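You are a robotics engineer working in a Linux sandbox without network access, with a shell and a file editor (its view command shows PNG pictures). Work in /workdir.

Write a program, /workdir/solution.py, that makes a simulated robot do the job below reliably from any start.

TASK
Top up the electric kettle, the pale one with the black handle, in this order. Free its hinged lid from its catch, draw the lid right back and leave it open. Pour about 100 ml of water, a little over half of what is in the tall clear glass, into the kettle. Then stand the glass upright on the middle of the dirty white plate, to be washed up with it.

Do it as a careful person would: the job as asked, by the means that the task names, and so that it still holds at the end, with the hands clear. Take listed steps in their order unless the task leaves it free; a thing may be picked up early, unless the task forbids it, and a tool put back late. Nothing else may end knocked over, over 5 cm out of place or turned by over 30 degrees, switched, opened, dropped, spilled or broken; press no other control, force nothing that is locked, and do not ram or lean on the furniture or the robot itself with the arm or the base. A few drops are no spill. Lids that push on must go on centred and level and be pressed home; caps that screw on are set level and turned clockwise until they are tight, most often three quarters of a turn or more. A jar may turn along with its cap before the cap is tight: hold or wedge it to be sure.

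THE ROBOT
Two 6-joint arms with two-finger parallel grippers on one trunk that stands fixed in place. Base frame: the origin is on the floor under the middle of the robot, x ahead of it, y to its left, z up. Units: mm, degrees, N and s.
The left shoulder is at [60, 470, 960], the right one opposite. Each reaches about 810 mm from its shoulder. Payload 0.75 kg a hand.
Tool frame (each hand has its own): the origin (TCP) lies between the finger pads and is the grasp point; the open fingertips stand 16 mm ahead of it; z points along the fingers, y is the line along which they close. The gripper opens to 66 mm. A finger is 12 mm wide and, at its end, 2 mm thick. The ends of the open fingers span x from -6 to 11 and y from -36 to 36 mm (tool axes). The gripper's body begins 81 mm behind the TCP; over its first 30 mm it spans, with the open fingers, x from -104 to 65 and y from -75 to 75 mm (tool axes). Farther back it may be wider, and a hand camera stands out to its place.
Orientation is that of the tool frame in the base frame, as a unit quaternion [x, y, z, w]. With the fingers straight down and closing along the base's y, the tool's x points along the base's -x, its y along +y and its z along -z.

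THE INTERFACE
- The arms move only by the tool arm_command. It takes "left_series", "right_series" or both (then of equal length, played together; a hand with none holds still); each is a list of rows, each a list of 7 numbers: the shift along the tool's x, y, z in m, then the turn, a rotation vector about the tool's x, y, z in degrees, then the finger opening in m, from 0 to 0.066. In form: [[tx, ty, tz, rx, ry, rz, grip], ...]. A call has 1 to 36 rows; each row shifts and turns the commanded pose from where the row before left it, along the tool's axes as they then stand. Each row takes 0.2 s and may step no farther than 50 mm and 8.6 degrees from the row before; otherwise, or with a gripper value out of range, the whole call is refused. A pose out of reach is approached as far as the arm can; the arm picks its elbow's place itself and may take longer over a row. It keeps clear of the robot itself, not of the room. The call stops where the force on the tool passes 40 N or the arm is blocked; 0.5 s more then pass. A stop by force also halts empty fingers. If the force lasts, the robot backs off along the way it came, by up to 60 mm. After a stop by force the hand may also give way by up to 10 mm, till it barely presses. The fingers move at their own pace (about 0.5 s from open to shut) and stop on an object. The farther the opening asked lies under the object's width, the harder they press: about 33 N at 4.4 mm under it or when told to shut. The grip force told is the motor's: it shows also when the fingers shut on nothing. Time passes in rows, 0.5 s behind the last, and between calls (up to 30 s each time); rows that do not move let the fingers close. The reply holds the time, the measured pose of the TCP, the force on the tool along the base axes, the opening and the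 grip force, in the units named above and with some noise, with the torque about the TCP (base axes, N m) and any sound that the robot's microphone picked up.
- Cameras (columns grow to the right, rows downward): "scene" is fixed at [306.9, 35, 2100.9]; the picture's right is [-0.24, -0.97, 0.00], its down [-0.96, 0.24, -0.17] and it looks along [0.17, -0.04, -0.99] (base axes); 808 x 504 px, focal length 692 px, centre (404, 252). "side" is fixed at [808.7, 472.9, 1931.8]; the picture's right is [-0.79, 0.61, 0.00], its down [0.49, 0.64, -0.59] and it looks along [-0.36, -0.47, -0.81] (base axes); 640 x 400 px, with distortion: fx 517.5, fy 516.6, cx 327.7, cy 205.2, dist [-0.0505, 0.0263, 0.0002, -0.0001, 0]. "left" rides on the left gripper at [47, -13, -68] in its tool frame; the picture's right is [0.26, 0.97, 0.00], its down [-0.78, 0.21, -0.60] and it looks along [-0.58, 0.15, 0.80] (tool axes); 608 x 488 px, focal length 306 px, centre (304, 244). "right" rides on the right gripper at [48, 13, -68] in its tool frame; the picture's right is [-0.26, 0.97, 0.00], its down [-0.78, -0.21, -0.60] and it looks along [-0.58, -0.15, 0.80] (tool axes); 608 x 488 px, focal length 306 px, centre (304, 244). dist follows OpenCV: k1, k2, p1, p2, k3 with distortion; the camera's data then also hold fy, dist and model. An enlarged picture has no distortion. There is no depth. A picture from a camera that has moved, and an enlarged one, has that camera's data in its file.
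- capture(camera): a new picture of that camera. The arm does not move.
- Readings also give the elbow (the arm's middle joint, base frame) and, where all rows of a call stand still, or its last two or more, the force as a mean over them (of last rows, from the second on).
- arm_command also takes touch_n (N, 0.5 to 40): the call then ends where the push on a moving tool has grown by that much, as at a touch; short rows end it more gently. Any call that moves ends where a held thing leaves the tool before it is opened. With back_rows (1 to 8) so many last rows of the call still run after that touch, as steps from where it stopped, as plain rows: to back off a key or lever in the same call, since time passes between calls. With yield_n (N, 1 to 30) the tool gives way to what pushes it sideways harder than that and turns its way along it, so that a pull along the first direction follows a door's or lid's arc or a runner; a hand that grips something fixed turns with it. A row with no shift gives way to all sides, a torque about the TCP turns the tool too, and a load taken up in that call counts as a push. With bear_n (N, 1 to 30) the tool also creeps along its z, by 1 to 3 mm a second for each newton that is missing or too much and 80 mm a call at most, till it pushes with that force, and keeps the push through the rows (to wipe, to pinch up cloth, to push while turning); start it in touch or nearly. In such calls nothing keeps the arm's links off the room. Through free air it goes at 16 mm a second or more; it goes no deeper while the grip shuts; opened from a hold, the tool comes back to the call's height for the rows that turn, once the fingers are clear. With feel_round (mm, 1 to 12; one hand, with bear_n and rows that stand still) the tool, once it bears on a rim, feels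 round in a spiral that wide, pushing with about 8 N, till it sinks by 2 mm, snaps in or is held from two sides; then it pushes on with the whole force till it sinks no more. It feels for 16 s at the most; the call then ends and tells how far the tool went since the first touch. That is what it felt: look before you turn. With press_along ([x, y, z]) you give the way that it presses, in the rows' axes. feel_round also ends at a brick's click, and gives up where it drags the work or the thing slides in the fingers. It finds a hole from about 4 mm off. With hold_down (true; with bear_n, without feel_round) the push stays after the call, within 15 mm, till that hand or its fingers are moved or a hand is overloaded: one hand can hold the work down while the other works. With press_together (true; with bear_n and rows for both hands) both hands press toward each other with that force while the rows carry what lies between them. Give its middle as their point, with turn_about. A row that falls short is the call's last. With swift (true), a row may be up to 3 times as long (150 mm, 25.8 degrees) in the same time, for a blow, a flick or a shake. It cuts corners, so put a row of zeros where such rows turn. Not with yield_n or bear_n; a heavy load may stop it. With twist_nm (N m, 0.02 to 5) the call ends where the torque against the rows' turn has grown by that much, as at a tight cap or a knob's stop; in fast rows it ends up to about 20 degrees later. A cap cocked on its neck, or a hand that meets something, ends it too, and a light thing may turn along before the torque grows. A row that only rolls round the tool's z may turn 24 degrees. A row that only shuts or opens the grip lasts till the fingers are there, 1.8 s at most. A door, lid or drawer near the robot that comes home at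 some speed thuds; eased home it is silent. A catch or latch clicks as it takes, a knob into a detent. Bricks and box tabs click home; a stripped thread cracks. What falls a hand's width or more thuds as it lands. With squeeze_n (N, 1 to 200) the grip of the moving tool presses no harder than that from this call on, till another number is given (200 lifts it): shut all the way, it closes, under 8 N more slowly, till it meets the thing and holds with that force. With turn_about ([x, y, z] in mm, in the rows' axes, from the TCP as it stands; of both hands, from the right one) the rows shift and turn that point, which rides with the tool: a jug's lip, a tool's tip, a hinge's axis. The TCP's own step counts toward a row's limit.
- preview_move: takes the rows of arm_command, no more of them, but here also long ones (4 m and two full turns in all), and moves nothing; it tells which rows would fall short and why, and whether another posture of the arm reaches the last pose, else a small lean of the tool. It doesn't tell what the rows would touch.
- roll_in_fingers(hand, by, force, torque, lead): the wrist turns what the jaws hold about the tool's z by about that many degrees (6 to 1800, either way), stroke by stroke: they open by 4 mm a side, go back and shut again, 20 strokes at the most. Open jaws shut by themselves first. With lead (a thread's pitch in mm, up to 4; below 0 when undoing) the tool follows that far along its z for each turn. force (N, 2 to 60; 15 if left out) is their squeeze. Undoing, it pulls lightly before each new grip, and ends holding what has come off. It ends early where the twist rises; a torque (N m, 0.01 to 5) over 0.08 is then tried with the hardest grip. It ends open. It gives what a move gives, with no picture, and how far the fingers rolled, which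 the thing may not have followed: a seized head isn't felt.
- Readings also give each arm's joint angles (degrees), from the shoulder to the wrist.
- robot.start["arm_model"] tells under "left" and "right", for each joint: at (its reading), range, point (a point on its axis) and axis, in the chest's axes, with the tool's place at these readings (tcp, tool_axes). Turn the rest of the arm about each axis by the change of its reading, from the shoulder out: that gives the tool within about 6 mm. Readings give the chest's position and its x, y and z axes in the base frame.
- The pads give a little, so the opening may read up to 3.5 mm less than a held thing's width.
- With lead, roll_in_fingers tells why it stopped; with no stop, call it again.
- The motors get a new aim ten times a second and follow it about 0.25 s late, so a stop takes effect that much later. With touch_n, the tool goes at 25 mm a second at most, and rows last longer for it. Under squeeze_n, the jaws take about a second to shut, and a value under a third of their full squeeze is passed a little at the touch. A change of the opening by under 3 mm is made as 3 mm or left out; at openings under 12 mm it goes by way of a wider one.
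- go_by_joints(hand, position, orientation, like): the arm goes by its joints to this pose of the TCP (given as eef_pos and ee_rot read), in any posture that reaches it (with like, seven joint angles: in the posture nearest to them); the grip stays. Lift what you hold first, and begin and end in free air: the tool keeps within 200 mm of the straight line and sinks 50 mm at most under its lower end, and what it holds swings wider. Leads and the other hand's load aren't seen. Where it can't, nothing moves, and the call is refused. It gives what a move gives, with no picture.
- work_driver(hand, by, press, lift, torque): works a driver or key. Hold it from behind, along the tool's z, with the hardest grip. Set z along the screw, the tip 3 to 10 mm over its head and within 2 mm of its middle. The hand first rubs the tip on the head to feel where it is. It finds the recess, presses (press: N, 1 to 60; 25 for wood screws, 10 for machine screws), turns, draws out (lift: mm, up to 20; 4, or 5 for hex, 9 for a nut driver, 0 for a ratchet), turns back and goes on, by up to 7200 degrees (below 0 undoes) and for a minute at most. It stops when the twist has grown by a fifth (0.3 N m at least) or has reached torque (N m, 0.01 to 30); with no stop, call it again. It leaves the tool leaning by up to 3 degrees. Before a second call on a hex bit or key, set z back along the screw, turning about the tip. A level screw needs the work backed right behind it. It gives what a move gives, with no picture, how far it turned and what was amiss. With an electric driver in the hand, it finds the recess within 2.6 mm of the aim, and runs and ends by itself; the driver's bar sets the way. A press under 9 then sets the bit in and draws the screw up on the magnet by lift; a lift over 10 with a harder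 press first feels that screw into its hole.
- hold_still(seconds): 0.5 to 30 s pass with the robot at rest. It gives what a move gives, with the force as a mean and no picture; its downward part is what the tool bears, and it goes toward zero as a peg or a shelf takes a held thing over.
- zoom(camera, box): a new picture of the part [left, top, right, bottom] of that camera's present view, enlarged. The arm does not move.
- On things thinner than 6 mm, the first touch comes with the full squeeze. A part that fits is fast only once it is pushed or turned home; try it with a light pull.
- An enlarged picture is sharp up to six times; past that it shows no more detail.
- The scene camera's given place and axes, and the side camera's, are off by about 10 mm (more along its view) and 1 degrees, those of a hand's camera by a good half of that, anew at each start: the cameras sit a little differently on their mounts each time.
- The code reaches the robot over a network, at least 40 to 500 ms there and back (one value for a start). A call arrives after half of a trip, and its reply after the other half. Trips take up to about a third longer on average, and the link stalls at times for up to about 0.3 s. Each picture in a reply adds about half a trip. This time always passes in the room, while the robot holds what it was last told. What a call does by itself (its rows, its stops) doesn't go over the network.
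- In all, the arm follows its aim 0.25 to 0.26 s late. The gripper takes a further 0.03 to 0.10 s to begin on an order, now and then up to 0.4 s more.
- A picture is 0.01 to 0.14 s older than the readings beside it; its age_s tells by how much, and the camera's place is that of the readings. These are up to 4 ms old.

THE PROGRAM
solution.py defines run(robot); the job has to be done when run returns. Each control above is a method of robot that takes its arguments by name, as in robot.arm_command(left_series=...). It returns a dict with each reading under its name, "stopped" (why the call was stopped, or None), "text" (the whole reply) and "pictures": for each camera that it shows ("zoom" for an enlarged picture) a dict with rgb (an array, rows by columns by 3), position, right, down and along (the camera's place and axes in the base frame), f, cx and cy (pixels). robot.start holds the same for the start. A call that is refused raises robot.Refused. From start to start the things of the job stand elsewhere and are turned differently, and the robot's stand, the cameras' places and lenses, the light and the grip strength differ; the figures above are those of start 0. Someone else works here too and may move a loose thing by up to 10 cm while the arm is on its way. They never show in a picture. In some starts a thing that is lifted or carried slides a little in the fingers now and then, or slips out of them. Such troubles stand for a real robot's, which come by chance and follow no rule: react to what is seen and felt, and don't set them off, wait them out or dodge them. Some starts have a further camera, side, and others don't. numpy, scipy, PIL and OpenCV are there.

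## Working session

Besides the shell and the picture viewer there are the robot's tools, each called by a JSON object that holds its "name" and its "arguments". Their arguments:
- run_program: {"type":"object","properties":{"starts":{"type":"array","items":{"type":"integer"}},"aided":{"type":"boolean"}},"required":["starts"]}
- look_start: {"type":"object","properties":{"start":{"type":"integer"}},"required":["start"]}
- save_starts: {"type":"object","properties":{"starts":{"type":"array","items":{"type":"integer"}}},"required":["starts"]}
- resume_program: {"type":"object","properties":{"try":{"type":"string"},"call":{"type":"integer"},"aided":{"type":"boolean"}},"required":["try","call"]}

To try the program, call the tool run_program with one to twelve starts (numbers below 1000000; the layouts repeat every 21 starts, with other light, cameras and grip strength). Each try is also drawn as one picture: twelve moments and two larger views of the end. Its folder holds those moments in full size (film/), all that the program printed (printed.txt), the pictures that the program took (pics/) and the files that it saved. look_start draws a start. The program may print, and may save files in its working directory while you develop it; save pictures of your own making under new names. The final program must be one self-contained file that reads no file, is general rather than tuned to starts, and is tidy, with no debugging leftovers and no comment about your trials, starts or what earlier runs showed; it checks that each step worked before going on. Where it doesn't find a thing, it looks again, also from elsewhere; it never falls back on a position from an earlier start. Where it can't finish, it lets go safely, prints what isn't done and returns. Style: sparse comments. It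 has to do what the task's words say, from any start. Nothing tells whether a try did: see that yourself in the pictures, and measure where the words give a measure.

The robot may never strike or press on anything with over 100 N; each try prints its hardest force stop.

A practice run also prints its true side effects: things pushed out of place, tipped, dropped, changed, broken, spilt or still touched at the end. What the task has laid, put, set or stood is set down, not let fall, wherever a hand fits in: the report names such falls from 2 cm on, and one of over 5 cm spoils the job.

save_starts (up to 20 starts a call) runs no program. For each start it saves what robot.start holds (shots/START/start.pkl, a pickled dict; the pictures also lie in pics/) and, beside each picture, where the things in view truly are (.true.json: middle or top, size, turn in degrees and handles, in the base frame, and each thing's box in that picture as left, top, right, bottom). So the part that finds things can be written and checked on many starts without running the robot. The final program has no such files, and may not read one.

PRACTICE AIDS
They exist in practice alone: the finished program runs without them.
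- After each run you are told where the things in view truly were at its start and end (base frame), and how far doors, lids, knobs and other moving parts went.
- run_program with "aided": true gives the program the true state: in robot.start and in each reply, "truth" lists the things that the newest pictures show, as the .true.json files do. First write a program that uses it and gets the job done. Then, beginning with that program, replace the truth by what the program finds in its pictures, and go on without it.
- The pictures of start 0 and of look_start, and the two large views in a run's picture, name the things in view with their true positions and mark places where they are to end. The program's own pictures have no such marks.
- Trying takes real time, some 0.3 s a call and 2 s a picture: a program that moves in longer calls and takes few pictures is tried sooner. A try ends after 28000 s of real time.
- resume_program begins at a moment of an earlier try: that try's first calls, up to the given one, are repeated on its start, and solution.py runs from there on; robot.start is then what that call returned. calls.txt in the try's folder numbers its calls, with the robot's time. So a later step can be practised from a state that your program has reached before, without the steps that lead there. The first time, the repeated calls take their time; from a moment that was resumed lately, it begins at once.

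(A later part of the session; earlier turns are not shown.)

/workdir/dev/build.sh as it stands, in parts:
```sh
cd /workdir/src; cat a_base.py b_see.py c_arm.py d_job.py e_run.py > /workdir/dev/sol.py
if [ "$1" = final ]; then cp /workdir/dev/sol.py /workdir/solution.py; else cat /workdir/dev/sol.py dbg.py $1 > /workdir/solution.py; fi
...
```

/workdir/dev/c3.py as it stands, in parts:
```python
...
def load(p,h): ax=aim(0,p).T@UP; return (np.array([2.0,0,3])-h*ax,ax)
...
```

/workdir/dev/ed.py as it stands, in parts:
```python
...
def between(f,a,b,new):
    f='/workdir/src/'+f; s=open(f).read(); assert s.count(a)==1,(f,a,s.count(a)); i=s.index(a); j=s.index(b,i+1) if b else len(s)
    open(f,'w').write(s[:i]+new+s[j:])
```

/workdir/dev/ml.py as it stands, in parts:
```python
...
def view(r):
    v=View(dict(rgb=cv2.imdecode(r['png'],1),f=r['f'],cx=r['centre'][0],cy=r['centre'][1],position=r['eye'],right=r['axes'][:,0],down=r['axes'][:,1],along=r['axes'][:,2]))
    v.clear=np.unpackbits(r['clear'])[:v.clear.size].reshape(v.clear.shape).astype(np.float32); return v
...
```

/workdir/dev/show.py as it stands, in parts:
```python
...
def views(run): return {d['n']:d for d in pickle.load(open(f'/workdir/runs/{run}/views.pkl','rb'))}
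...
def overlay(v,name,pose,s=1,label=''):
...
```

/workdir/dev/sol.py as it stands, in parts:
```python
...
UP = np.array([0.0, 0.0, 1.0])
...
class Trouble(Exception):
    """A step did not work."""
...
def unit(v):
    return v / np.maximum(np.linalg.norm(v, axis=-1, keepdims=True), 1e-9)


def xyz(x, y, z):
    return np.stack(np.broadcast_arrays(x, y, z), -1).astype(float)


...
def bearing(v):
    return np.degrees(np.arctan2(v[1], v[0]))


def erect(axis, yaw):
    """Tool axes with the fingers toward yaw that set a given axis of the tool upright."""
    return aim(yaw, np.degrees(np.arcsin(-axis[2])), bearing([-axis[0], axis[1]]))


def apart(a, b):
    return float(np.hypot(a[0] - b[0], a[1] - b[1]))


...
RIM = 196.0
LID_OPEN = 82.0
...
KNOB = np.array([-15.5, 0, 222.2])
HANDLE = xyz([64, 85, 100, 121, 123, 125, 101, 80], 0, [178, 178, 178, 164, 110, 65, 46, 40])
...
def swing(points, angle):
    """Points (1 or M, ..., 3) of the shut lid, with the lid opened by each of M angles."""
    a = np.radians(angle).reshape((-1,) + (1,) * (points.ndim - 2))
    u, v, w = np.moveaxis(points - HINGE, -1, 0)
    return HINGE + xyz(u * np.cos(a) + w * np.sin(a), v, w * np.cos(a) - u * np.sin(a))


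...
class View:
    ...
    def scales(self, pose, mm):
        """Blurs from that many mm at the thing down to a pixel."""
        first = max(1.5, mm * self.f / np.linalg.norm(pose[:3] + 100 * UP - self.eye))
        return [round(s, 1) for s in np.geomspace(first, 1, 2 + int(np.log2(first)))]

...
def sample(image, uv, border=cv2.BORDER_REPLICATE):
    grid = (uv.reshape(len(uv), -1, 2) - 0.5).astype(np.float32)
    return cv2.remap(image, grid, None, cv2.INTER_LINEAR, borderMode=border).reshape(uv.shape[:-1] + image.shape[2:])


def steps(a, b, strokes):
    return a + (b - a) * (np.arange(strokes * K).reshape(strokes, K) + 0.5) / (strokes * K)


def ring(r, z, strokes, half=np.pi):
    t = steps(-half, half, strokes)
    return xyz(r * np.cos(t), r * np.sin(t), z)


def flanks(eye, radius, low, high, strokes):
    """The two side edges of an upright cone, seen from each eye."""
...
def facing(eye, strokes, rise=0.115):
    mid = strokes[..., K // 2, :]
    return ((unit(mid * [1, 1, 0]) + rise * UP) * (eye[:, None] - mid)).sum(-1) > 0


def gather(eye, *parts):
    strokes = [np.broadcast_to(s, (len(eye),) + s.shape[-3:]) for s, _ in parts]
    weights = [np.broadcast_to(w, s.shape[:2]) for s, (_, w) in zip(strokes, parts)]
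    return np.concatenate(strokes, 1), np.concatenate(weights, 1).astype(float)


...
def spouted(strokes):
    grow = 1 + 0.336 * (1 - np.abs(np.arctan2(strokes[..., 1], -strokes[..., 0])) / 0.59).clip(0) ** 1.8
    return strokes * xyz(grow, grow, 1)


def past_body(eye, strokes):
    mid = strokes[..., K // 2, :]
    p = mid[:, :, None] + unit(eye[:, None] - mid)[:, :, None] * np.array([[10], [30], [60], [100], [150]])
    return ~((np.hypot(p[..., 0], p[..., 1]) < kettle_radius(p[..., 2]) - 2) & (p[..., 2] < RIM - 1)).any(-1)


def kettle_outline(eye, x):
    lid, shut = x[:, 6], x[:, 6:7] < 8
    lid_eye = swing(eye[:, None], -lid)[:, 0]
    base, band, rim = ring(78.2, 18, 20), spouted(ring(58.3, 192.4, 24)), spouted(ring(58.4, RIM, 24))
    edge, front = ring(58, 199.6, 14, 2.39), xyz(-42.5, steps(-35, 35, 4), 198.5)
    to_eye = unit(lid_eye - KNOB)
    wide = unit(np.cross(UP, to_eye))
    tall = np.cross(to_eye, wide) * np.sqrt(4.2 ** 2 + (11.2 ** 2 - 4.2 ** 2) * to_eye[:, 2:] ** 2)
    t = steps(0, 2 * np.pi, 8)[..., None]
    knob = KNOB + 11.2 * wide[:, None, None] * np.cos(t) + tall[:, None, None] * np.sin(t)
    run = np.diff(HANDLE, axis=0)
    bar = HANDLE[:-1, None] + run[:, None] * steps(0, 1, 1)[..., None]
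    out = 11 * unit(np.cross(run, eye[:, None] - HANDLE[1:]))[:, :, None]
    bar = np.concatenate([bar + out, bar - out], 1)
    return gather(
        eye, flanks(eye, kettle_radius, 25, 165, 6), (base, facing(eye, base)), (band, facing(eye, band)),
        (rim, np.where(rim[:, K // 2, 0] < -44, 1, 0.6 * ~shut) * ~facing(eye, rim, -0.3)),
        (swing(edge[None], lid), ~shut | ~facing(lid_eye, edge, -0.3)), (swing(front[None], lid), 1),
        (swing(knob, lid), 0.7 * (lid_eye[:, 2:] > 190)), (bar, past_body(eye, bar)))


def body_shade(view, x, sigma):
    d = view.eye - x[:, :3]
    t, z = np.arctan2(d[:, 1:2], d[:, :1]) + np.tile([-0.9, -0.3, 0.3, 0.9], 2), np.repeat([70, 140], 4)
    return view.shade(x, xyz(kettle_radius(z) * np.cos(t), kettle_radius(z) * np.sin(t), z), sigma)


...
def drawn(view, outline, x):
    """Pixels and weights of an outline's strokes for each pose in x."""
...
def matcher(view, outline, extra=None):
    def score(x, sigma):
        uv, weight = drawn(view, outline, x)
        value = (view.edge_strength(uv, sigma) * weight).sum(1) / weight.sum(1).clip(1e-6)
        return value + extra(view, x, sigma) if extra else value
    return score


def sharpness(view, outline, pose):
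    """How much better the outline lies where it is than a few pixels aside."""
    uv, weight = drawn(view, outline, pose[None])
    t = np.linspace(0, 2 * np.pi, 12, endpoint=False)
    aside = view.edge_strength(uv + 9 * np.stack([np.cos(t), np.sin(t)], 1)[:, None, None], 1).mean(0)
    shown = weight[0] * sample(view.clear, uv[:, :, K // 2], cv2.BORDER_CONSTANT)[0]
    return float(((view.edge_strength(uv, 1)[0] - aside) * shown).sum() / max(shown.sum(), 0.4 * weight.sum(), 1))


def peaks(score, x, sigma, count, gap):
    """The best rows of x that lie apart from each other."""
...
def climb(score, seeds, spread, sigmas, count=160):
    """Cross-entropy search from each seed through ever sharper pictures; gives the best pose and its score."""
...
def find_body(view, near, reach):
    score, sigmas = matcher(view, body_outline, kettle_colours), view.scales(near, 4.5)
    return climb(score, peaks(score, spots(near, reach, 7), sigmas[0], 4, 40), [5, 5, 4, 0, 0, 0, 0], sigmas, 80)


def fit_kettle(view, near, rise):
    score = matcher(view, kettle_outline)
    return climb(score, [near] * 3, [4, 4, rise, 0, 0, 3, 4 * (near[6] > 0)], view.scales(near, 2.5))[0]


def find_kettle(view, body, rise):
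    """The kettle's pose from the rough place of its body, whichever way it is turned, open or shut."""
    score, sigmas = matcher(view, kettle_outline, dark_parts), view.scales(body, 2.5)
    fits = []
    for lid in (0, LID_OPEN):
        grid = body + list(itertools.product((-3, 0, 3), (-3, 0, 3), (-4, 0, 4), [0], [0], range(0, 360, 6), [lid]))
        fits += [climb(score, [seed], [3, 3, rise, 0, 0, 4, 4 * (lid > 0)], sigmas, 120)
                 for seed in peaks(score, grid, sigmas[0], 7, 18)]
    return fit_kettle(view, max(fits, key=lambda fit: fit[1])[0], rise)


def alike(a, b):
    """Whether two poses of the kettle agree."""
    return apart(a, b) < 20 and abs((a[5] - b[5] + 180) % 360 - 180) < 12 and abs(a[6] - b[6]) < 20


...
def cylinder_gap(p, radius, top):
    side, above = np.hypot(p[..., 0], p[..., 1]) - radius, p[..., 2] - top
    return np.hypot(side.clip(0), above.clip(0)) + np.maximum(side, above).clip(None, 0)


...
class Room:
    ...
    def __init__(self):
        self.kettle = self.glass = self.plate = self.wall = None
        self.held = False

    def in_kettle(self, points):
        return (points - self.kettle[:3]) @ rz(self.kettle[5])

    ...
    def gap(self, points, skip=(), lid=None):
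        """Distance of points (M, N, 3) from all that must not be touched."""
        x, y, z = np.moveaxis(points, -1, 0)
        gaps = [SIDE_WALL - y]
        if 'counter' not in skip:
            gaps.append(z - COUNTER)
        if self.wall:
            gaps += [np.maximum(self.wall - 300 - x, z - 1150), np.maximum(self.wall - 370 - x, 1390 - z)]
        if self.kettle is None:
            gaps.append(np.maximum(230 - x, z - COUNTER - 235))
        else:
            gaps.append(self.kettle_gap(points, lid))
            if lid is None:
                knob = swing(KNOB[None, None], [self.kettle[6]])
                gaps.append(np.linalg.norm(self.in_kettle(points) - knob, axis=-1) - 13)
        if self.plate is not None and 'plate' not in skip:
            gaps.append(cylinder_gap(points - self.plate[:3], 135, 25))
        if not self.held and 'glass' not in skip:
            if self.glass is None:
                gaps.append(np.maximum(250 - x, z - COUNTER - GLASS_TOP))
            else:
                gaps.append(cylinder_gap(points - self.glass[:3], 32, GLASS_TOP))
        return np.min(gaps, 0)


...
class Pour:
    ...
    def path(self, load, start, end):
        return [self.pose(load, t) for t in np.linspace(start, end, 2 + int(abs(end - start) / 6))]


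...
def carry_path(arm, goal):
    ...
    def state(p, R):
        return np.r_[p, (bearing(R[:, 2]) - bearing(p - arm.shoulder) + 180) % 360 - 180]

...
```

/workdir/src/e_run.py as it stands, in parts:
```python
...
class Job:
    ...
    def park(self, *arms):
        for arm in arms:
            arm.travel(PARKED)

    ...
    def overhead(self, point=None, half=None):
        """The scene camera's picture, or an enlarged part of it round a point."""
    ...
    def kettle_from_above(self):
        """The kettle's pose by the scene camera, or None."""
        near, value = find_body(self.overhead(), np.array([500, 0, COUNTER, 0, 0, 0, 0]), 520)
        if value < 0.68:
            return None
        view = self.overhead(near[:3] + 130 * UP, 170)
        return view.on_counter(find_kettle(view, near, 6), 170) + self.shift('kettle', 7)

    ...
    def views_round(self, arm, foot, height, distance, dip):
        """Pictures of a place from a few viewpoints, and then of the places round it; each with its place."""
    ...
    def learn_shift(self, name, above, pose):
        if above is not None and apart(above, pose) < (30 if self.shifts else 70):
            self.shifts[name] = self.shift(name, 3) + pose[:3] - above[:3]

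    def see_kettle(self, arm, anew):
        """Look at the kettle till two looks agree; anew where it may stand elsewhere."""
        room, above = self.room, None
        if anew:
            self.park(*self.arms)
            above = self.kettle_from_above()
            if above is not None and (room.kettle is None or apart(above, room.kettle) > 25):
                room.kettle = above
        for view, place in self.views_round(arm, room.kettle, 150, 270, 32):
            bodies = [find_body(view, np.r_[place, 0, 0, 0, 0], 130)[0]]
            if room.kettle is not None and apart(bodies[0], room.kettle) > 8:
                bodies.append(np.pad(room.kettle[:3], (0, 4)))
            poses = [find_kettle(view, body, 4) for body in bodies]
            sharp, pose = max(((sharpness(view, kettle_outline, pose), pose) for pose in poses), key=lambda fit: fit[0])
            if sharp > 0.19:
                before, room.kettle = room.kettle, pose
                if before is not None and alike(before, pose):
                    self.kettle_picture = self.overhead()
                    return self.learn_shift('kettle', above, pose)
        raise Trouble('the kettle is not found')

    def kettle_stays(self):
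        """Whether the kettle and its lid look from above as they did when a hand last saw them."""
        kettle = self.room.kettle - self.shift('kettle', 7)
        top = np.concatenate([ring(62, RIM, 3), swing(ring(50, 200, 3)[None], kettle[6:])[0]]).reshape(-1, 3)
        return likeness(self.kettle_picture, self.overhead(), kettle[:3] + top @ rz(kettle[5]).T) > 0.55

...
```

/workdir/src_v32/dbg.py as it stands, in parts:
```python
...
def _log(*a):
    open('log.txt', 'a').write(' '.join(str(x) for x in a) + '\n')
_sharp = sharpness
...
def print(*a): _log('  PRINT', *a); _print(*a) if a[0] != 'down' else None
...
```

```bash
cd /workdir; cat > dev/k5.py <<'E'
import sys,pickle,numpy as np,itertools
sys.path.insert(0,'/workdir/dev'); import show
from sol import *
np.set_printoptions(suppress=True,precision=2,linewidth=200)
I=pickle.load(open('/workdir/dev/k4.pkl','rb'))
out=[]
for run,g in itertools.groupby(I,lambda x:x['run']):
    g=list(g); V=show.views(run)
    if run=='034_start1060': g=[x for x in g if x['n']<43]
    for x in g:
        pass
    sw=[x for x in g if x['mode']=='swing']
    last_swing=max(x['n'] for x in sw)
    if run=='029_start1000': continue
    ref={0:sw[-1]['pose'],1:[x for x in g if x['pose'][6]>30 and x['n']>last_swing][-1]['pose']}
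    for look in sorted({x['look'] for x in g if x['mode']=='see'}):
        st=int(look>last_swing); out.append(dict(run=run,look=look,state=st,ref=ref[st],d={k:V[look][k] for k in('png','f','centre','eye','axes','clear')}))
pickle.dump(out,open('/workdir/dev/k5.pkl','wb')); print(len(out),sum(x['state'] for x in out))
E
python3 dev/k5.py
cat > dev/k6.py <<'E'
import sys,pickle,numpy as np,itertools
sys.path.insert(0,'/workdir/dev'); import show
from sol import *
from multiprocessing import Pool
np.set_printoptions(suppress=True,precision=2,linewidth=200)
D=pickle.load(open('/workdir/dev/k5.pkl','rb'))
def one(i):
    x=D[i]; v=show.view(x['d']); r={}
    for lid in (0,1):
        p=x['ref'].copy(); p[6]=82*lid; r[lid]=fit_kettle(v,p,4)
    return r
if __name__=='__main__':
    with Pool(2) as P: R=P.map(one,range(len(D)))
    pickle.dump(R,open('/workdir/dev/k6.pkl','wb'))
E
time OMP_NUM_THREADS=1 python3 dev/k6.py
```

```text
179 80
real	2m29.143s
user	4m23.149s
sys	0m19.734s
```

```bash
cd /workdir; cat > dev/k7.py <<'E'
import sys,pickle,numpy as np,itertools
sys.path.insert(0,'/workdir/dev'); import show
from sol import *
np.set_printoptions(suppress=True,precision=2,linewidth=200)
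D=pickle.load(open('/workdir/dev/k5.pkl','rb')); R=pickle.load(open('/workdir/dev/k6.pkl','rb'))
def part(a,b):
    def o(eye,x):
        s,w=kettle_outline(eye,x); return s[:,a:b],w[:,a:b]
    return o
# strokes: flanks 12, base 20, band 24, rim 24, edge 14, front 4, knob 8, bar 14
lid=part(80,106); knob=part(98,106)
def shown(v,o,p):
    uv,w=drawn(v,o,p[None]); return float((w[0]*sample(v.clear,uv[:,:,K//2],cv2.BORDER_CONSTANT)[0]).sum()/max(w.sum(),1e-6))
rows=[]
for x,r in zip(D,R):
    v=show.view(x['d']); sc=matcher(v,kettle_outline,dark_parts)
    rows.append([x['state'],sc(r[1][None],1)[0]-sc(r[0][None],1)[0],sharpness(v,kettle_outline,r[0]),sharpness(v,kettle_outline,r[1]),sharpness(v,knob,r[0]),sharpness(v,lid,r[1]),shown(v,knob,r[0]),shown(v,lid,r[1]),shown(v,kettle_outline,r[x['state']])])
A=np.array(rows); np.save('/workdir/dev/k7.npy',A)
print('state dscore sharpS sharpO knobS lidO shownKnob shownLid shownAll')
for st in (0,1):
    B=A[A[:,0]==st]; print(np.percentile(B,[0,5,25,50,75,95,100],axis=0))
for i in range(len(A)):
    a=A[i]
    if (a[0] and (a[1]<0.02 or a[5]<0.15 or a[4]>.08)) or (not a[0] and (a[1]>-0.02 or a[5]>0.08 or a[4]<.05)): print(i,D[i]['run'],D[i]['look'],a)
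E
python3 dev/k7.py
```

```text
state dscore sharpS sharpO knobS lidO shownKnob shownLid shownAll
[[ 0.   -0.18  0.2   0.15 -0.05  0.    0.    0.21  0.42]
 [ 0.   -0.18  0.23  0.17 -0.01  0.01  1.    0.66  0.69]
 [ 0.   -0.16  0.25  0.19  0.12  0.03  1.    0.83  0.78]
 [ 0.   -0.14  0.27  0.22  0.16  0.05  1.    1.    0.81]
 [ 0.   -0.12  0.29  0.24  0.21  0.07  1.    1.    0.84]
 [ 0.   -0.09  0.32  0.26  0.24  0.1   1.    1.    0.87]
 [ 0.   -0.01  0.36  0.27  0.26  0.11  1.    1.    0.96]]
[[ 1.   -0.03  0.18  0.23 -0.13  0.11  0.    0.17  0.37]
 [ 1.    0.01  0.19  0.24 -0.09  0.16  1.    0.69  0.69]
 [ 1.    0.06  0.2   0.27 -0.02  0.23  1.    0.82  0.76]
 [ 1.    0.1   0.22  0.32  0.02  0.35  1.    1.    0.82]
 [ 1.    0.14  0.23  0.34  0.1   0.42  1.    1.    0.85]
 [ 1.    0.19  0.25  0.38  0.17  0.48  1.    1.    0.87]
 [ 1.    0.2   0.28  0.41  0.22  0.49  1.    1.    0.88]]
0 028_start43 19 [ 0.   -0.09  0.21  0.21 -0.05  0.04  1.    0.61  0.81]
1 028_start43 25 [1.   0.07 0.21 0.31 0.09 0.37 1.   0.78 0.79]
5 028_start46 25 [1.   0.18 0.2  0.35 0.17 0.44 1.   0.88 0.81]
7 028_start47 25 [1.   0.13 0.27 0.39 0.12 0.42 1.   1.   0.78]
9 028_start48 25 [1.   0.06 0.25 0.26 0.19 0.29 1.   1.   0.86]
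10 028_start49 19 [ 0.   -0.13  0.28  0.22  0.04  0.02  1.    1.    0.83]
13 028_start50 25 [1.   0.1  0.23 0.33 0.11 0.36 1.   1.   0.83]
20 028_start57 19 [ 0.   -0.12  0.29  0.25  0.12  0.09  1.    1.    0.84]
21 028_start57 25 [1.   0.06 0.27 0.28 0.21 0.19 1.   1.   0.87]
23 028_start58 25 [1.   0.11 0.2  0.3  0.1  0.39 1.   0.72 0.75]
26 029_start1002 19 [ 0.   -0.15  0.26  0.22  0.14  0.11  1.    1.    0.83]
27 029_start1002 25 [1.   0.06 0.25 0.27 0.16 0.18 1.   1.   0.86]
30 029_start1004 19 [ 0.   -0.13  0.24  0.22  0.17  0.08  1.    0.89  0.82]
31 029_start1004 25 [1.   0.19 0.18 0.35 0.13 0.45 1.   0.89 0.82]
35 029_start1006 25 [1.   0.14 0.19 0.31 0.1  0.36 1.   1.   0.85]
39 029_start1008 19 [ 0.   -0.14  0.27  0.22  0.13  0.09  1.    0.67  0.7 ]
51 030_start1013 27 [1.   0.13 0.23 0.35 0.11 0.41 1.   1.   0.85]
53 030_start1014 27 [1.   0.07 0.23 0.25 0.11 0.28 1.   1.   0.86]
54 030_start1015 20 [ 0.   -0.09  0.28  0.25 -0.02  0.06  1.    1.    0.76]
57 030_start1016 20 [ 0.   -0.1   0.27  0.25 -0.04  0.11  1.    1.    0.82]
58 030_start1016 26 [1.   0.12 0.24 0.34 0.12 0.35 1.   1.   0.86]
68 030_start1020 27 [ 1.    0.06  0.22  0.23 -0.05  0.13  1.    1.    0.81]
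74 030_start1023 20 [ 0.   -0.11  0.28  0.24  0.12  0.11  1.    1.    0.83]
75 030_start1023 26 [1.   0.08 0.19 0.26 0.22 0.2  1.   1.   0.85]
79 031_start1025 20 [ 0.   -0.12  0.21  0.22  0.11  0.08  1.    0.78  0.8 ]
85 031_start1027 27 [1.   0.12 0.19 0.33 0.14 0.37 1.   0.83 0.78]
87 031_start1028 26 [1.   0.15 0.22 0.34 0.11 0.41 1.   1.   0.86]
89 031_start1029 27 [1.   0.12 0.22 0.34 0.13 0.43 1.   0.78 0.8 ]
90 031_start1030 20 [ 0.   -0.11  0.23  0.21 -0.01  0.05  1.    1.    0.81]
94 031_start1031 29 [ 1.    0.01  0.2   0.23 -0.02  0.16  1.    0.69  0.7 ]
100 031_start1034 26 [1.   0.13 0.24 0.34 0.1  0.39 1.   1.   0.85]
102 031_start1035 27 [1.   0.09 0.22 0.26 0.14 0.3  1.   1.   0.86]
103 032_start63 20 [ 0.   -0.13  0.3   0.26  0.2   0.11  1.    0.72  0.81]
106 032_start70 20 [ 0.   -0.09  0.28  0.24 -0.02  0.08  1.    1.    0.74]
107 032_start70 23 [ 0.   -0.15  0.3   0.24  0.24  0.08  1.    1.    0.74]
108 032_start70 27 [ 0.   -0.1   0.29  0.25  0.04  0.07  1.    1.    0.84]
111 032_start72 25 [ 0.   -0.15  0.28  0.24  0.15  0.1   1.    1.    0.81]
113 033_start1036 20 [ 0.   -0.1   0.27  0.26 -0.03  0.08  1.    1.    0.82]
117 033_start1037 29 [1.   0.13 0.25 0.34 0.14 0.38 1.   1.   0.82]
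121 033_start1039 26 [ 1.   -0.01  0.18  0.23 -0.03  0.19  1.    0.79  0.74]
130 033_start1044 20 [ 0.   -0.12  0.3   0.25  0.13  0.1   1.    1.    0.83]
134 033_start1048 20 [ 0.   -0.1   0.24  0.18  0.16  0.08  1.    0.84  0.71]
137 033_start1048 27 [ 0.   -0.01  0.2   0.17  0.05  0.06  1.    0.33  0.42]
139 033_start1048 33 [ 0.   -0.1   0.28  0.2   0.    0.04  0.    0.34  0.48]
140 033_start1048 35 [ 0.   -0.02  0.29  0.26  0.    0.01  0.    0.21  0.52]
141 033_start1048 42 [1.   0.11 0.21 0.34 0.15 0.36 1.   0.78 0.77]
143 033_start1049 23 [ 0.   -0.1   0.28  0.25  0.2   0.09  1.    0.83  0.89]
144 033_start1049 29 [ 0.   -0.12  0.22  0.21  0.04  0.03  1.    1.    0.85]
146 034_start1045 20 [ 0.   -0.14  0.26  0.21  0.1   0.08  1.    0.78  0.84]
151 034_start1050 25 [ 0.   -0.14  0.29  0.26  0.21  0.09  1.    0.78  0.84]
152 034_start1050 30 [ 0.   -0.13  0.28  0.25  0.2   0.09  1.    0.78  0.84]
153 034_start1050 36 [1.   0.14 0.24 0.37 0.14 0.49 1.   0.78 0.8 ]
156 034_start1052 20 [ 0.   -0.16  0.26  0.19  0.19  0.08  1.    1.    0.78]
163 034_start1055 27 [1.   0.14 0.22 0.33 0.09 0.41 1.   1.   0.85]
168 034_start1060 29 [ 1.   -0.    0.2   0.24 -0.    0.2   1.    0.84  0.76]
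169 034_start1060 31 [ 1.   -0.03  0.21  0.24  0.03  0.16  1.    0.67  0.74]
170 034_start1060 33 [1.   0.03 0.22 0.24 0.13 0.19 1.   1.   0.79]
171 034_start1060 36 [1.   0.01 0.23 0.29 0.21 0.11 0.25 0.17 0.37]
173 034_start1060 40 [ 1.   -0.01  0.28  0.32 -0.08  0.16  0.25  0.21  0.44]
```

```bash
cd /workdir; cat > dev/k8.py <<'E'
import sys,pickle,numpy as np,itertools
sys.path.insert(0,'/workdir/dev'); import show
from sol import *
from multiprocessing import Pool
D=pickle.load(open('/workdir/dev/k5.pkl','rb'))
def one(i):
    x=D[i]; view=show.view(x['d']); rng=np.random.default_rng(i)
    body=find_body(view,np.r_[x['ref'][:3]+rng.normal(0,1,3)*[10,10,2],0,0,0,0],130)[0]
    if apart(body,x['ref'])>8: body=np.r_[x['ref'][:3]+rng.normal(0,1,3)*[3,3,2],0,0,0,0]
    score, sigmas = matcher(view, kettle_outline, dark_parts), view.scales(body, 2.5); rise=4
    r={}
    for lid in (0, LID_OPEN):
        grid = body + list(itertools.product((-3, 0, 3), (-3, 0, 3), (-4, 0, 4), [0], [0], range(0, 360, 6), [lid]))
        fits = [climb(score, [seed], [3, 3, rise, 0, 0, 4, 4 * (lid > 0)], sigmas, 120) for seed in peaks(score, grid, sigmas[0], 7, 18)]
        best=max(fits,key=lambda f:f[1])[0]
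        r[lid>0]=fits,[fit_kettle(view,np.r_[best[:6],l],rise) for l in ((0,best[6]) if lid else (0,LID_OPEN))]
    return r
if __name__=='__main__':
    with Pool(2) as P: R=P.map(one,range(len(D)),chunksize=4)
    pickle.dump(R,open('/workdir/dev/k8.pkl','wb'))
E
time OMP_NUM_THREADS=1 python3 dev/k8.py
```

```text
real	9m9.766s
user	17m34.949s
sys	0m17.312s
```

```bash
cd /workdir; cat > dev/k9.py <<'E'
import sys,pickle,numpy as np,itertools
sys.path.insert(0,'/workdir/dev'); import show
from sol import *
np.set_printoptions(suppress=True,precision=2,linewidth=200)
D=pickle.load(open('/workdir/dev/k5.pkl','rb')); R=pickle.load(open('/workdir/dev/k8.pkl','rb'))
def lid(eye,x):
    s,w=kettle_outline(eye,x); return s[:,80:106],w[:,80:106]
def shown(v,o,p):
    uv,w=drawn(v,o,p[None]); return float((w[0]*sample(v.clear,uv[:,:,K//2],cv2.BORDER_CONSTANT)[0]).sum()/max(w.sum(),1e-6))
T=[]
for x,r in zip(D,R):
    v=show.view(x['d']); sc=matcher(v,kettle_outline,dark_parts)
    ref=x['ref']
    def f(p): return dict(p=p,s=sc(p[None],1)[0],sh=sharpness(v,kettle_outline,p),l=sharpness(v,lid,p),ok=alike(p,ref),o=p[6]>30,shown=shown(v,kettle_outline,p))
    T.append(dict(raw=[f(p) for l in (0,1) for p,_ in r[l][0]],fine=[f(p) for l in (0,1) for p in r[l][1]]))
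pickle.dump(T,open('/workdir/dev/k9.pkl','wb'))
E
python3 dev/k9.py; cat > dev/k10.py <<'E'
import pickle,numpy as np
T=pickle.load(open('/workdir/dev/k9.pkl','rb')); D=pickle.load(open('/workdir/dev/k5.pkl','rb'))
def ev(name,pick,val):
    bad=[];mar=[]
    for i,t in enumerate(T):
        c=pick(t); b=max(c,key=val); good=[val(x) for x in c if x['ok']]; wrong=[val(x) for x in c if not x['ok']]
        if b['shown']<0.6: continue
        mar.append(((max(good) if good else -1)-(max(wrong) if wrong else -1),i))
    mar.sort(); print(name,len(mar),' '.join(f'{i}:{m:.3f}' for m,i in mar[:12]))
for k,pick in (('raw',lambda t:t['raw']),('fine',lambda t:t['fine']),('own',lambda t:[t['fine'][0],t['fine'][3]])):
    ev(k+' score',pick,lambda x:x['s'])
    ev(k+' score+lid',pick,lambda x:x['s']+x['o']*(x['l']-.08))
    ev(k+' score+.5lid',pick,lambda x:x['s']+x['o']*(x['l']-.03)*.5)
    ev(k+' score+sharp',pick,lambda x:x['s']+x['sh'])
    ev(k+' score+sharp+lid',pick,lambda x:x['s']+x['sh']+x['o']*(x['l']-.08))
    ev(k+' sharp',pick,lambda x:x['sh'])
E
python3 dev/k10.py
```

```text
raw score 174 90:-1.609 169:-0.032 138:-0.020 168:-0.016 135:-0.016 122:-0.003 121:0.002 109:0.010 136:0.011 55:0.013 115:0.013 94:0.016
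raw score+lid 174 90:-1.609 168:-0.079 121:-0.070 138:-0.020 135:-0.016 122:-0.003 136:0.011 55:0.013 115:0.013 109:0.015 76:0.018 22:0.018
raw score+.5lid 174 90:-1.609 168:-0.022 138:-0.020 121:-0.016 135:-0.016 122:-0.003 136:0.011 55:0.013 115:0.013 76:0.018 22:0.018 50:0.018
raw score+sharp 174 90:-1.867 138:-0.026 168:-0.024 135:-0.015 122:-0.005 172:-0.002 169:-0.001 115:0.005 55:0.011 160:0.012 121:0.021 30:0.021
raw score+sharp+lid 174 90:-1.867 168:-0.061 121:-0.043 138:-0.026 135:-0.015 122:-0.005 115:0.005 55:0.011 160:0.012 30:0.021 12:0.027 50:0.027
raw sharp 174 90:-1.258 172:-0.024 115:-0.008 168:-0.008 160:-0.007 138:-0.006 122:-0.003 79:-0.002 55:-0.002 121:-0.000 135:0.001 30:0.002
fine score 174 138:-1.649 122:-1.648 90:-1.609 135:-1.532 169:-0.032 168:-0.012 121:-0.008 160:-0.005 136:0.007 94:0.014 109:0.014 134:0.020
fine score+lid 174 138:-1.649 122:-1.648 90:-1.609 135:-1.532 160:-0.005 136:0.007 168:0.008 108:0.020 134:0.020 37:0.028 93:0.032 72:0.033
fine score+.5lid 174 138:-1.649 122:-1.648 90:-1.609 135:-1.532 160:-0.005 136:0.007 134:0.020 168:0.023 37:0.028 108:0.029 169:0.031 93:0.032
fine score+sharp 174 122:-1.928 138:-1.886 90:-1.866 135:-1.791 168:-0.013 172:-0.003 169:-0.001 160:0.011 121:0.038 45:0.040 109:0.041 37:0.044
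fine score+sharp+lid 174 122:-1.928 138:-1.886 90:-1.866 135:-1.791 168:0.006 160:0.011 108:0.034 37:0.044 136:0.061 134:0.063 84:0.073 6:0.074
fine sharp 174 122:-1.280 135:-1.259 90:-1.257 138:-1.237 172:-0.024 79:-0.009 168:-0.001 9:0.009 68:0.013 108:0.014 21:0.015 160:0.016
own score 174 138:-1.649 122:-1.648 90:-1.609 160:-1.571 135:-1.532 169:-0.032 121:-0.013 168:-0.012 94:0.013 109:0.014 172:0.022 157:0.022
own score+lid 174 138:-1.649 122:-1.648 90:-1.609 160:-1.571 135:-1.532 168:0.006 121:0.009 108:0.020 72:0.033 169:0.043 26:0.076 143:0.084
own score+.5lid 174 138:-1.649 122:-1.648 90:-1.609 160:-1.571 135:-1.532 168:0.022 121:0.023 108:0.029 169:0.031 136:0.057 134:0.058 143:0.066
own score+sharp 174 122:-1.928 138:-1.886 90:-1.866 135:-1.791 160:-1.764 168:-0.013 172:-0.003 169:-0.002 121:0.009 109:0.041 45:0.042 94:0.042
own score+sharp+lid 174 122:-1.928 138:-1.886 90:-1.866 135:-1.791 160:-1.764 168:0.005 121:0.031 108:0.034 169:0.074 72:0.100 79:0.102 143:0.110
own sharp 174 122:-1.280 135:-1.259 90:-1.257 138:-1.237 160:-1.193 172:-0.024 79:-0.010 168:-0.001 68:0.008 9:0.009 108:0.014 97:0.016
```

```bash
cd /workdir; cat > dev/k11.py <<'E'
import sys,pickle,numpy as np
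sys.path.insert(0,'/workdir/dev'); import show
from viz import grid
np.set_printoptions(suppress=True,precision=1,linewidth=200)
T=pickle.load(open('/workdir/dev/k9.pkl','rb')); D=pickle.load(open('/workdir/dev/k5.pkl','rb'))
ims=[]
for i in map(int,sys.argv[1:]):
    b=max(T[i]['fine'],key=lambda x:x['s']+x['o']*(x['l']-.03)*.5); print(i,D[i]['run'],D[i]['look'],D[i]['ref'],b['p'],round(b['sh'],2),round(b['shown'],2))
    ims.append(show.overlay(show.view(D[i]['d']),'kettle_outline',b['p'],.8,str(i)))
grid(ims,3)
E
python3 dev/k11.py 90 122 135 138 160 136
```

```text
90 031_start1030 20 [586.9 209.7 913.6   0.    0.  252.2   0. ] [585.2 213.  914.8   0.    0.  283.5   0. ] 0.26 0.84
122 033_start1040 20 [560.3 282.9 913.2   0.    0.  344.3   0. ] [561.5 282.4 912.3   0.    0.  331.8   0. ] 0.28 0.84
135 033_start1048 23 [466.1  -8.5 912.    0.    0.  109.4   0. ] [468.5 -15.4 913.8   0.    0.  286.8   0. ] 0.26 0.75
138 033_start1048 30 [466.1  -8.5 912.    0.    0.  109.4   0. ] [465.1 -18.3 909.7   0.    0.   -7.4   0. ] 0.24 0.98
160 034_start1054 20 [407.  103.2 914.6   0.    0.  306.6   0. ] [406.2 105.9 911.9   0.    0.  293.9   0. ] 0.19 0.82
136 033_start1048 25 [466.1  -8.5 912.    0.    0.  109.4   0. ] [467.8 -14.9 911.8   0.    0.  111.3   0. ] 0.22 0.62
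```

View /workdir/pics/z.png

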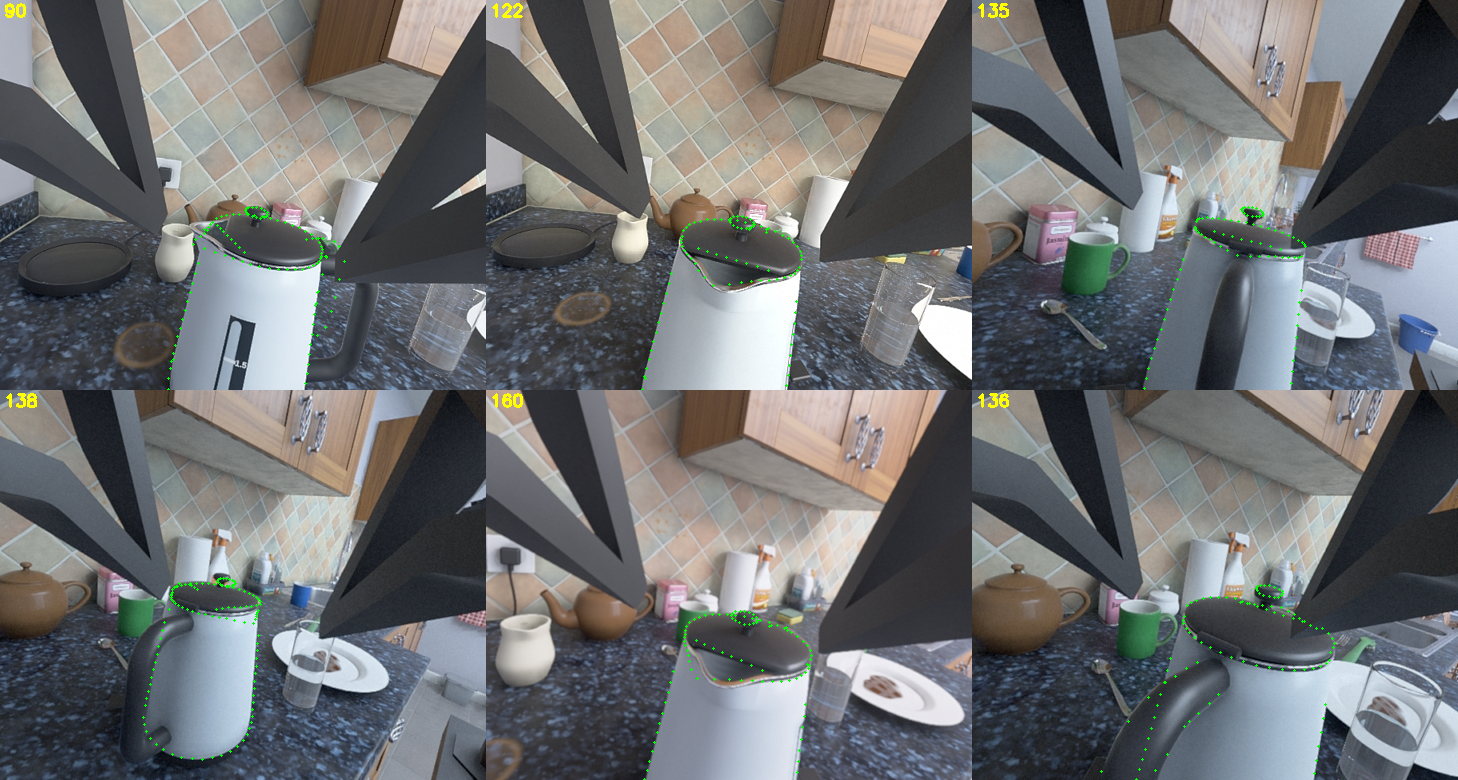

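```bash
cd /workdir; cat > dev/k12.py <<'E'
import sys,glob,re,json,numpy as np
Y={}
for n in range(21):
    T=json.load(open(f'/workdir/shots/{n}/pics/000_scene.true.json'));T={a['name']:a for a in (T if isinstance(T,list) else T['things'])}; Y[n]=T['electric kettle']['yaw']
out=[]
for d in sorted(sum([glob.glob(f'/workdir/runs/{p}*') for p in sys.argv[1:]],[])):
    n=int(d.split('start')[-1]); y=Y[n%21]; o=[]
    for l in open(d+'/log.txt'):
        v=lambda: [float(x) for x in l.split('[')[1].split(']')[0].split()]
        f=lambda p:f'{(p[5]-y+180)%360-180:.0f}'+('o' if p[6]>30 else '')
        if '-> kettle_from_above [' in l: o.append('A'+f(v()))
        elif ' kettle_outline ' in l: o.append(f(v()))
        elif l.startswith('swing_lid'): o.append('S')
        elif l.startswith('see_kettle'): o.append('|')
    out.append((n%21,n,' '.join(o)))
for r in sorted(out): print(*r)
E
python3 dev/k12.py 029 030 031 033 034
```

```text
0 1008 A-1 | A-1 -0 S -1 -2 | 8o | A7o 7o
0 1029 A-1 | A-1 -0 -1 S -1 1 | 3o
0 1050 A-2 | A-2 1 1 S 5 | A-2 0 0 S -0 | A-2 0 S -0 0 | 0o
1 1009 A-0 | A-0 -0 S -0 -1 | 0o
1 1030 A1 | A1 -1 0 S -2 -2 | -1o -1o
1 1051 A-0 | A-0 1 -2 S 2 1 | 1o
2 1010 A1 | A1 -1 S -2 -4 | -2o
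2 1031 A-0 | A-0 2 86 -1 S -3 -4 | -0o -0o
2 1052 A-1 | A-1 2 151 S -2 -1 | -0o
3 1011 A0 | A-0 -0 S -0 3 | 0o
3 1032 A-0 | A-0 -3 -3 S -1 -0 | -1o
3 1053 A1 | A1 0 -3 S -0 -0 | -1o -1o
4 1012 A-1 | A-1 -6 -6 S -1 -1 | -1o
4 1033 A1 | A0 -8 -5 S 1 2 | -1o
4 1054 A0 | A0 -13 -7 S -0 -0 | -1o
5 1013 A0 | A0 -10 -8 S -1 1 | 0o
5 1034 A0 | A0 0 S -2 -3 | -2o
5 1055 A0 | A0 -0 -0 S -1 0 | -0o
6 1014 A1 | A1 -1 -0 S -3 -3 | -1o
6 1035 A1 | A1 0 0 S -1 -0 | 0o
6 1056 A-2 | A-2 -1 -1 S 1 -2 | 0o
7 1015 A1 | A1 0 0 -1 S -0 0 | -2o
7 1036 A0 | A0 -0 S -2 -2 | 1o
8 1016 A0 | A-1 -2 S -3 -2 | -3o
8 1037 A-2 | A-2 0 0 -4 S -2 -1 | -4o
9 1017 A0 | A0 0 1 -2 S 0 0 | -3o
9 1038 A1 | A1 -0 0 S 0 -1 | -2o
10 1018 A-1o | A-1o -1 148 -2 S 1 2 | 3o
10 1039 A0 | A0 -0 S 1 1 | -2o
10 1060 A-0 | A-0 2 1 0 S -1 0 | 1 -2 76 -2o -57 -1o 143 -42 -65 98 -112 -170 -65 S -66 -64 | -65o
11 1019 A0 | A0 -5 S 0 0 | -0o
11 1040 A-0 | A-0 9 -6 S 6 6 | 2o
12 1020 A-0 | A-0 -0 -1 S -0 0 | 2o
12 1041 A-1 | A-1 -2 S -3 -1 | -1o -1o
13 1000 A1 | A1 -0 S -1 -3 | A-0 -1 S -2 -5 | -1o
13 1021 A-0 | A-0 -1 -1 S -2 -4 | -1o -0o
13 1042 A0 | A-0 -1 -0 S -1 -5 | 2o
14 1001 A4 | A4 0 S -0 1 | -0o
14 1022 A1 | A1 0 0 0 S 1 1 | 0o
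14 1043 A-0 | A-0 0 S 0 -1 | 0o
15 1002 A-1 | A-1 2 S -1 -1 | -0o
15 1023 A0 | A0 0 S -1 -2 | -2o
15 1044 A-1 | A-1 -1 -1 S -0 0 | -2o
16 1003 A-1 | A-1 0 S -1 -0 | 0o
16 1024 A-1 | A-1 0 0 S -4 | A-1 0 S -0 1 | -0o -0o
16 1045 A0 | A0 1 1 S 4 -0 | 0o 0o
17 1004 A-1 | A-1 3 S 3 5 | 2o
17 1025 A-1 | A-1 3 3 S 0 0 | -1o
17 1046 A0 | A0 -1 3 S 2 3 | 0o
18 1005 A1 | A1 -1 S -1 -1 | 2o
18 1026 A-1 | A-1 0 13 -1 1 S 1 3 | 2o
18 1047 A1 | A0 -1 S -4 -0 | 1o 1o
18 1068 A1 | A1 0 0 S -1 | A1 -0 S 1 -1 | 0o
19 1006 A0 | A0 0 S 1 -3 | -1o
19 1027 A0 | A0 0 0 S -0 -1 | -1o
19 1048 A0 | A0 -0 169 176 0 178o -180o -118 -118 -4 160 0 S 1 -2 | -1o
20 1007 A-1 | A-1 0 S -2 -2 | A-1 -4 S -1 2 | -2o
20 1028 A0 | A1 -6 S -1 1 | -2o
20 1049 A-0 | A-0 0 0o 1 S -0 2 | A-0 -7 S -4 -0 | -2o
20 1070 A-1 | A-1 -4 -5 S -2 -1 | -3o
```

```bash
cd /workdir; cp -r src src_v34; grep -n "+ 180) % 360 - 180" src/[a-e]_*.py | cut -c1-170; python3 - <<'E'
import sys; sys.path.insert(0,'/workdir/dev'); from ed import *
sub('a_base.py', '''def erect(axis, yaw):''', '''def wrapped(degrees):
    return (degrees + 180) % 360 - 180


def erect(axis, yaw):''')
sub('b_see.py', "abs((a[5] - b[5] + 180) % 360 - 180)", "abs(wrapped(a[5] - b[5]))")
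sub('d_job.py', "(bearing(R[:, 2]) - bearing(p - arm.shoulder) + 180) % 360 - 180", "wrapped(bearing(R[:, 2]) - bearing(p - arm.shoulder))")
between('b_see.py', "def kettle_outline(eye, x):", "def body_shade", '''def lid_outline(eye, x):
    lid, shut = x[:, 6], x[:, 6:7] < 8
    eye = swing(eye[:, None], -lid)[:, 0]
    edge, front = ring(58, 199.6, 14, 2.39), xyz(-42.5, steps(-35, 35, 4), 198.5)
    to_eye = unit(eye - KNOB)
    wide = unit(np.cross(UP, to_eye))
    tall = np.cross(to_eye, wide) * np.sqrt(4.2 ** 2 + (11.2 ** 2 - 4.2 ** 2) * to_eye[:, 2:] ** 2)
    t = steps(0, 2 * np.pi, 8)[..., None]
    knob = KNOB + 11.2 * wide[:, None, None] * np.cos(t) + tall[:, None, None] * np.sin(t)
    return gather(eye, (swing(edge[None], lid), ~shut | ~facing(eye, edge, -0.3)), (swing(front[None], lid), 1),
                  (swing(knob, lid), 0.7 * (eye[:, 2:] > 190)))


def kettle_outline(eye, x):
    base, band, rim = ring(78.2, 18, 20), spouted(ring(58.3, 192.4, 24)), spouted(ring(58.4, RIM, 24))
    run = np.diff(HANDLE, axis=0)
    bar = HANDLE[:-1, None] + run[:, None] * steps(0, 1, 1)[..., None]
    out = 11 * unit(np.cross(run, eye[:, None] - HANDLE[1:]))[:, :, None]
    bar = np.concatenate([bar + out, bar - out], 1)
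    return gather(
        eye, flanks(eye, kettle_radius, 25, 165, 6), (base, facing(eye, base)), (band, facing(eye, band)),
        (rim, np.where(rim[:, K // 2, 0] < -44, 1, 0.6 * (x[:, 6:7] >= 8)) * ~facing(eye, rim, -0.3)),
        lid_outline(eye, x), (bar, past_body(eye, bar)))


''')
sub('b_see.py', '''def sharpness(view, outline, pose):
    """How much better the outline lies where it is than a few pixels aside."""''', '''def sharpness(view, outline, pose, share=0.4):
    """How much better the outline lies where it is than a few pixels aside; less where not that share of it shows."""''')
sub('b_see.py', "max(shown.sum(), 0.4 * weight.sum(), 1)", "max(shown.sum(), share * weight.sum(), 1)")
between('b_see.py', "def find_kettle(view, body, rise):", "def alike", '''def find_kettle(view, body, rise, known=None):
    """The kettle's pose from the rough place of its body, open or shut; it is most likely turned as it is known."""
    match, sigmas = matcher(view, kettle_outline, dark_parts), view.scales(body, 2.5)

    def score(x, sigma):
        return match(x, sigma) + (0 if known is None else 0.04 * np.exp(-(wrapped(x[:, 5] - known[5]) / 8) ** 2))

    def best(lid):
        grid = body + list(itertools.product((-3, 0, 3), (-3, 0, 3), (-4, 0, 4), [0], [0], range(0, 360, 6), [lid]))
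        fits = [climb(score, [seed], [3, 3, rise, 0, 0, 4, 4 * (lid > 0)], sigmas, 120)
                for seed in peaks(score, grid, sigmas[0], 7, 18)]
        return fit_kettle(view, max(fits, key=lambda fit: fit[1])[0], rise)

    # A shut lid's outline fits the open rim too, so an open lid counts by its own edges.
    poses = np.array([best(0), best(LID_OPEN)])
    return poses[np.argmax(score(poses, 1) + [0.015, 0.5 * sharpness(view, lid_outline, poses[1])])]


''')
sub('c_arm.py', '''        self.held = False

    def in_kettle''', '''        self.held = False
        self.doubtful = []  # poses that the kettle may have; it may be open or shut there, and turned any way

    def in_kettle''')
sub('c_arm.py', '''        if self.plate is not None and 'plate' not in skip:''', '''        for pose in self.doubtful:
            gaps += [cylinder_gap(points - pose[:3], 137, 190), cylinder_gap(points - pose[:3], 100, 305)]
        if self.plate is not None and 'plate' not in skip:''')
between('e_run.py', "    def see_kettle(self, arm, anew):", "    def kettle_stays", '''    def see_kettle(self, arm, anew):
        """Look at the kettle till two looks agree; anew where it may stand elsewhere."""
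        room, above = self.room, None
        if anew:
            self.park(*self.arms)
            above = self.kettle_from_above()
            if above is not None:
                room.kettle, room.doubtful = above, [above]
        looks = [] if room.kettle is None else [room.kettle]
        for view, place in self.views_round(arm, room.kettle, 150, 270, 32):
            bodies = [find_body(view, np.r_[place, 0, 0, 0, 0], 130)[0]]
            if room.kettle is not None and apart(bodies[0], room.kettle) > 8:
                bodies.append(np.pad(room.kettle[:3], (0, 4)))
            poses = [find_kettle(view, body, 4, room.kettle) for body in bodies]
            sharp = [sharpness(view, kettle_outline, pose, 0.72) for pose in poses]
            pose = poses[np.argmax(sharp)]
            if max(sharp) > 0.19:
                if any(alike(look, pose) for look in looks):
                    room.kettle, room.doubtful, self.kettle_picture = pose, [], self.overhead()
                    return self.learn_shift('kettle', above, pose)
                looks.append(pose)
            room.doubtful = looks
        raise Trouble('the kettle is not found')

''')
sub('dbg.py', '''def sharpness(view, outline, pose):
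    v = _sharp(view, outline, pose); name = outline.__name__
''', '''def sharpness(view, outline, pose, *a):
    v = _sharp(view, outline, pose, *a); name = outline.__name__
    if name == 'lid_outline': _log(f'  lid {pose} {v:.2f}'); return v
''')
E
sh dev/build.sh; awk 'length>120{print FILENAME": "FNR": "length}' src/[a-e]_*.py
cat > dev/k13.py <<'E'
import sys,pickle,numpy as np,itertools
sys.path.insert(0,'/workdir/dev'); import show
from sol import *
from multiprocessing import Pool
np.set_printoptions(suppress=True,precision=1,linewidth=200)
D=pickle.load(open('/workdir/dev/k5.pkl','rb'))
def one(i):
    x=D[i]; view=show.view(x['d']); rng=np.random.default_rng(i+1000)
    known=x['ref']+rng.normal(0,1,7)*[7,7,2,0,0,1.5,0]
    bodies=[find_body(view,np.r_[known[:3],0,0,0,0],130)[0]]
    if apart(bodies[0],known)>8 and apart(bodies[0],x['ref'])>6: bodies.append(np.pad(known[:3],(0,4)))
    poses=[find_kettle(view,b,4,known) for b in bodies]; s=[sharpness(view,kettle_outline,p,.72) for p in poses]
    return i,poses[np.argmax(s)]-x['ref'],max(s)
if __name__=='__main__':
    E=[]
    with Pool(2) as P:
        for i,e,s in P.imap(one,range(len(D)),chunksize=2):
            e[5]=wrapped(e[5]); E.append(np.r_[e,s*100])
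            if s<.2 or abs(e[5])>7 or abs(e[6])>12 or np.hypot(*e[:2])>10: print(i,D[i]['run'],D[i]['state'],e,round(s,2),flush=True)
    print(np.percentile(np.abs(E),[5,50,90,99],axis=0))
E
OMP_NUM_THREADS=1 timeout 575 python3 dev/k13.py
```

```text
src/b_see.py:293:    return apart(a, b) < 20 and abs((a[5] - b[5] + 180) % 360 - 180) < 12 and abs(a[6] - b[6]) < 20
src/d_job.py:161:        return np.r_[p, (bearing(R[:, 2]) - bearing(p - arm.shoulder) + 180) % 360 - 180]
136 033_start1048 0 [ 1.7 -6.5 -0.2  0.   0.   1.8  0. ] 0.19
137 033_start1048 0 [  7.  -13.1  -2.3   0.    0.    0.   79.4] 0.1
139 033_start1048 0 [  6.5 -10.   -1.1   0.    0.   -2.2   0. ] 0.18
146 034_start1045 0 [-5.6  8.7  1.9  0.   0.   1.1  0. ] 0.28
171 034_start1060 1 [ 4.6 -3.  -2.4  0.   0.   2.4 -1.6] 0.16
173 034_start1060 1 [-2.  -6.2 -0.6  0.   0.   0.8 -1.4] 0.2
[[ 0.   0.   0.   0.   0.   0.   0.  21.9]
 [ 0.6  0.7  0.3  0.   0.   0.5  0.  27.7]
 [ 3.9  4.9  2.1  0.   0.   3.3  0.4 34.5]
 [ 6.6 10.   3.3  0.   0.   6.3  5.  38.7]]
```

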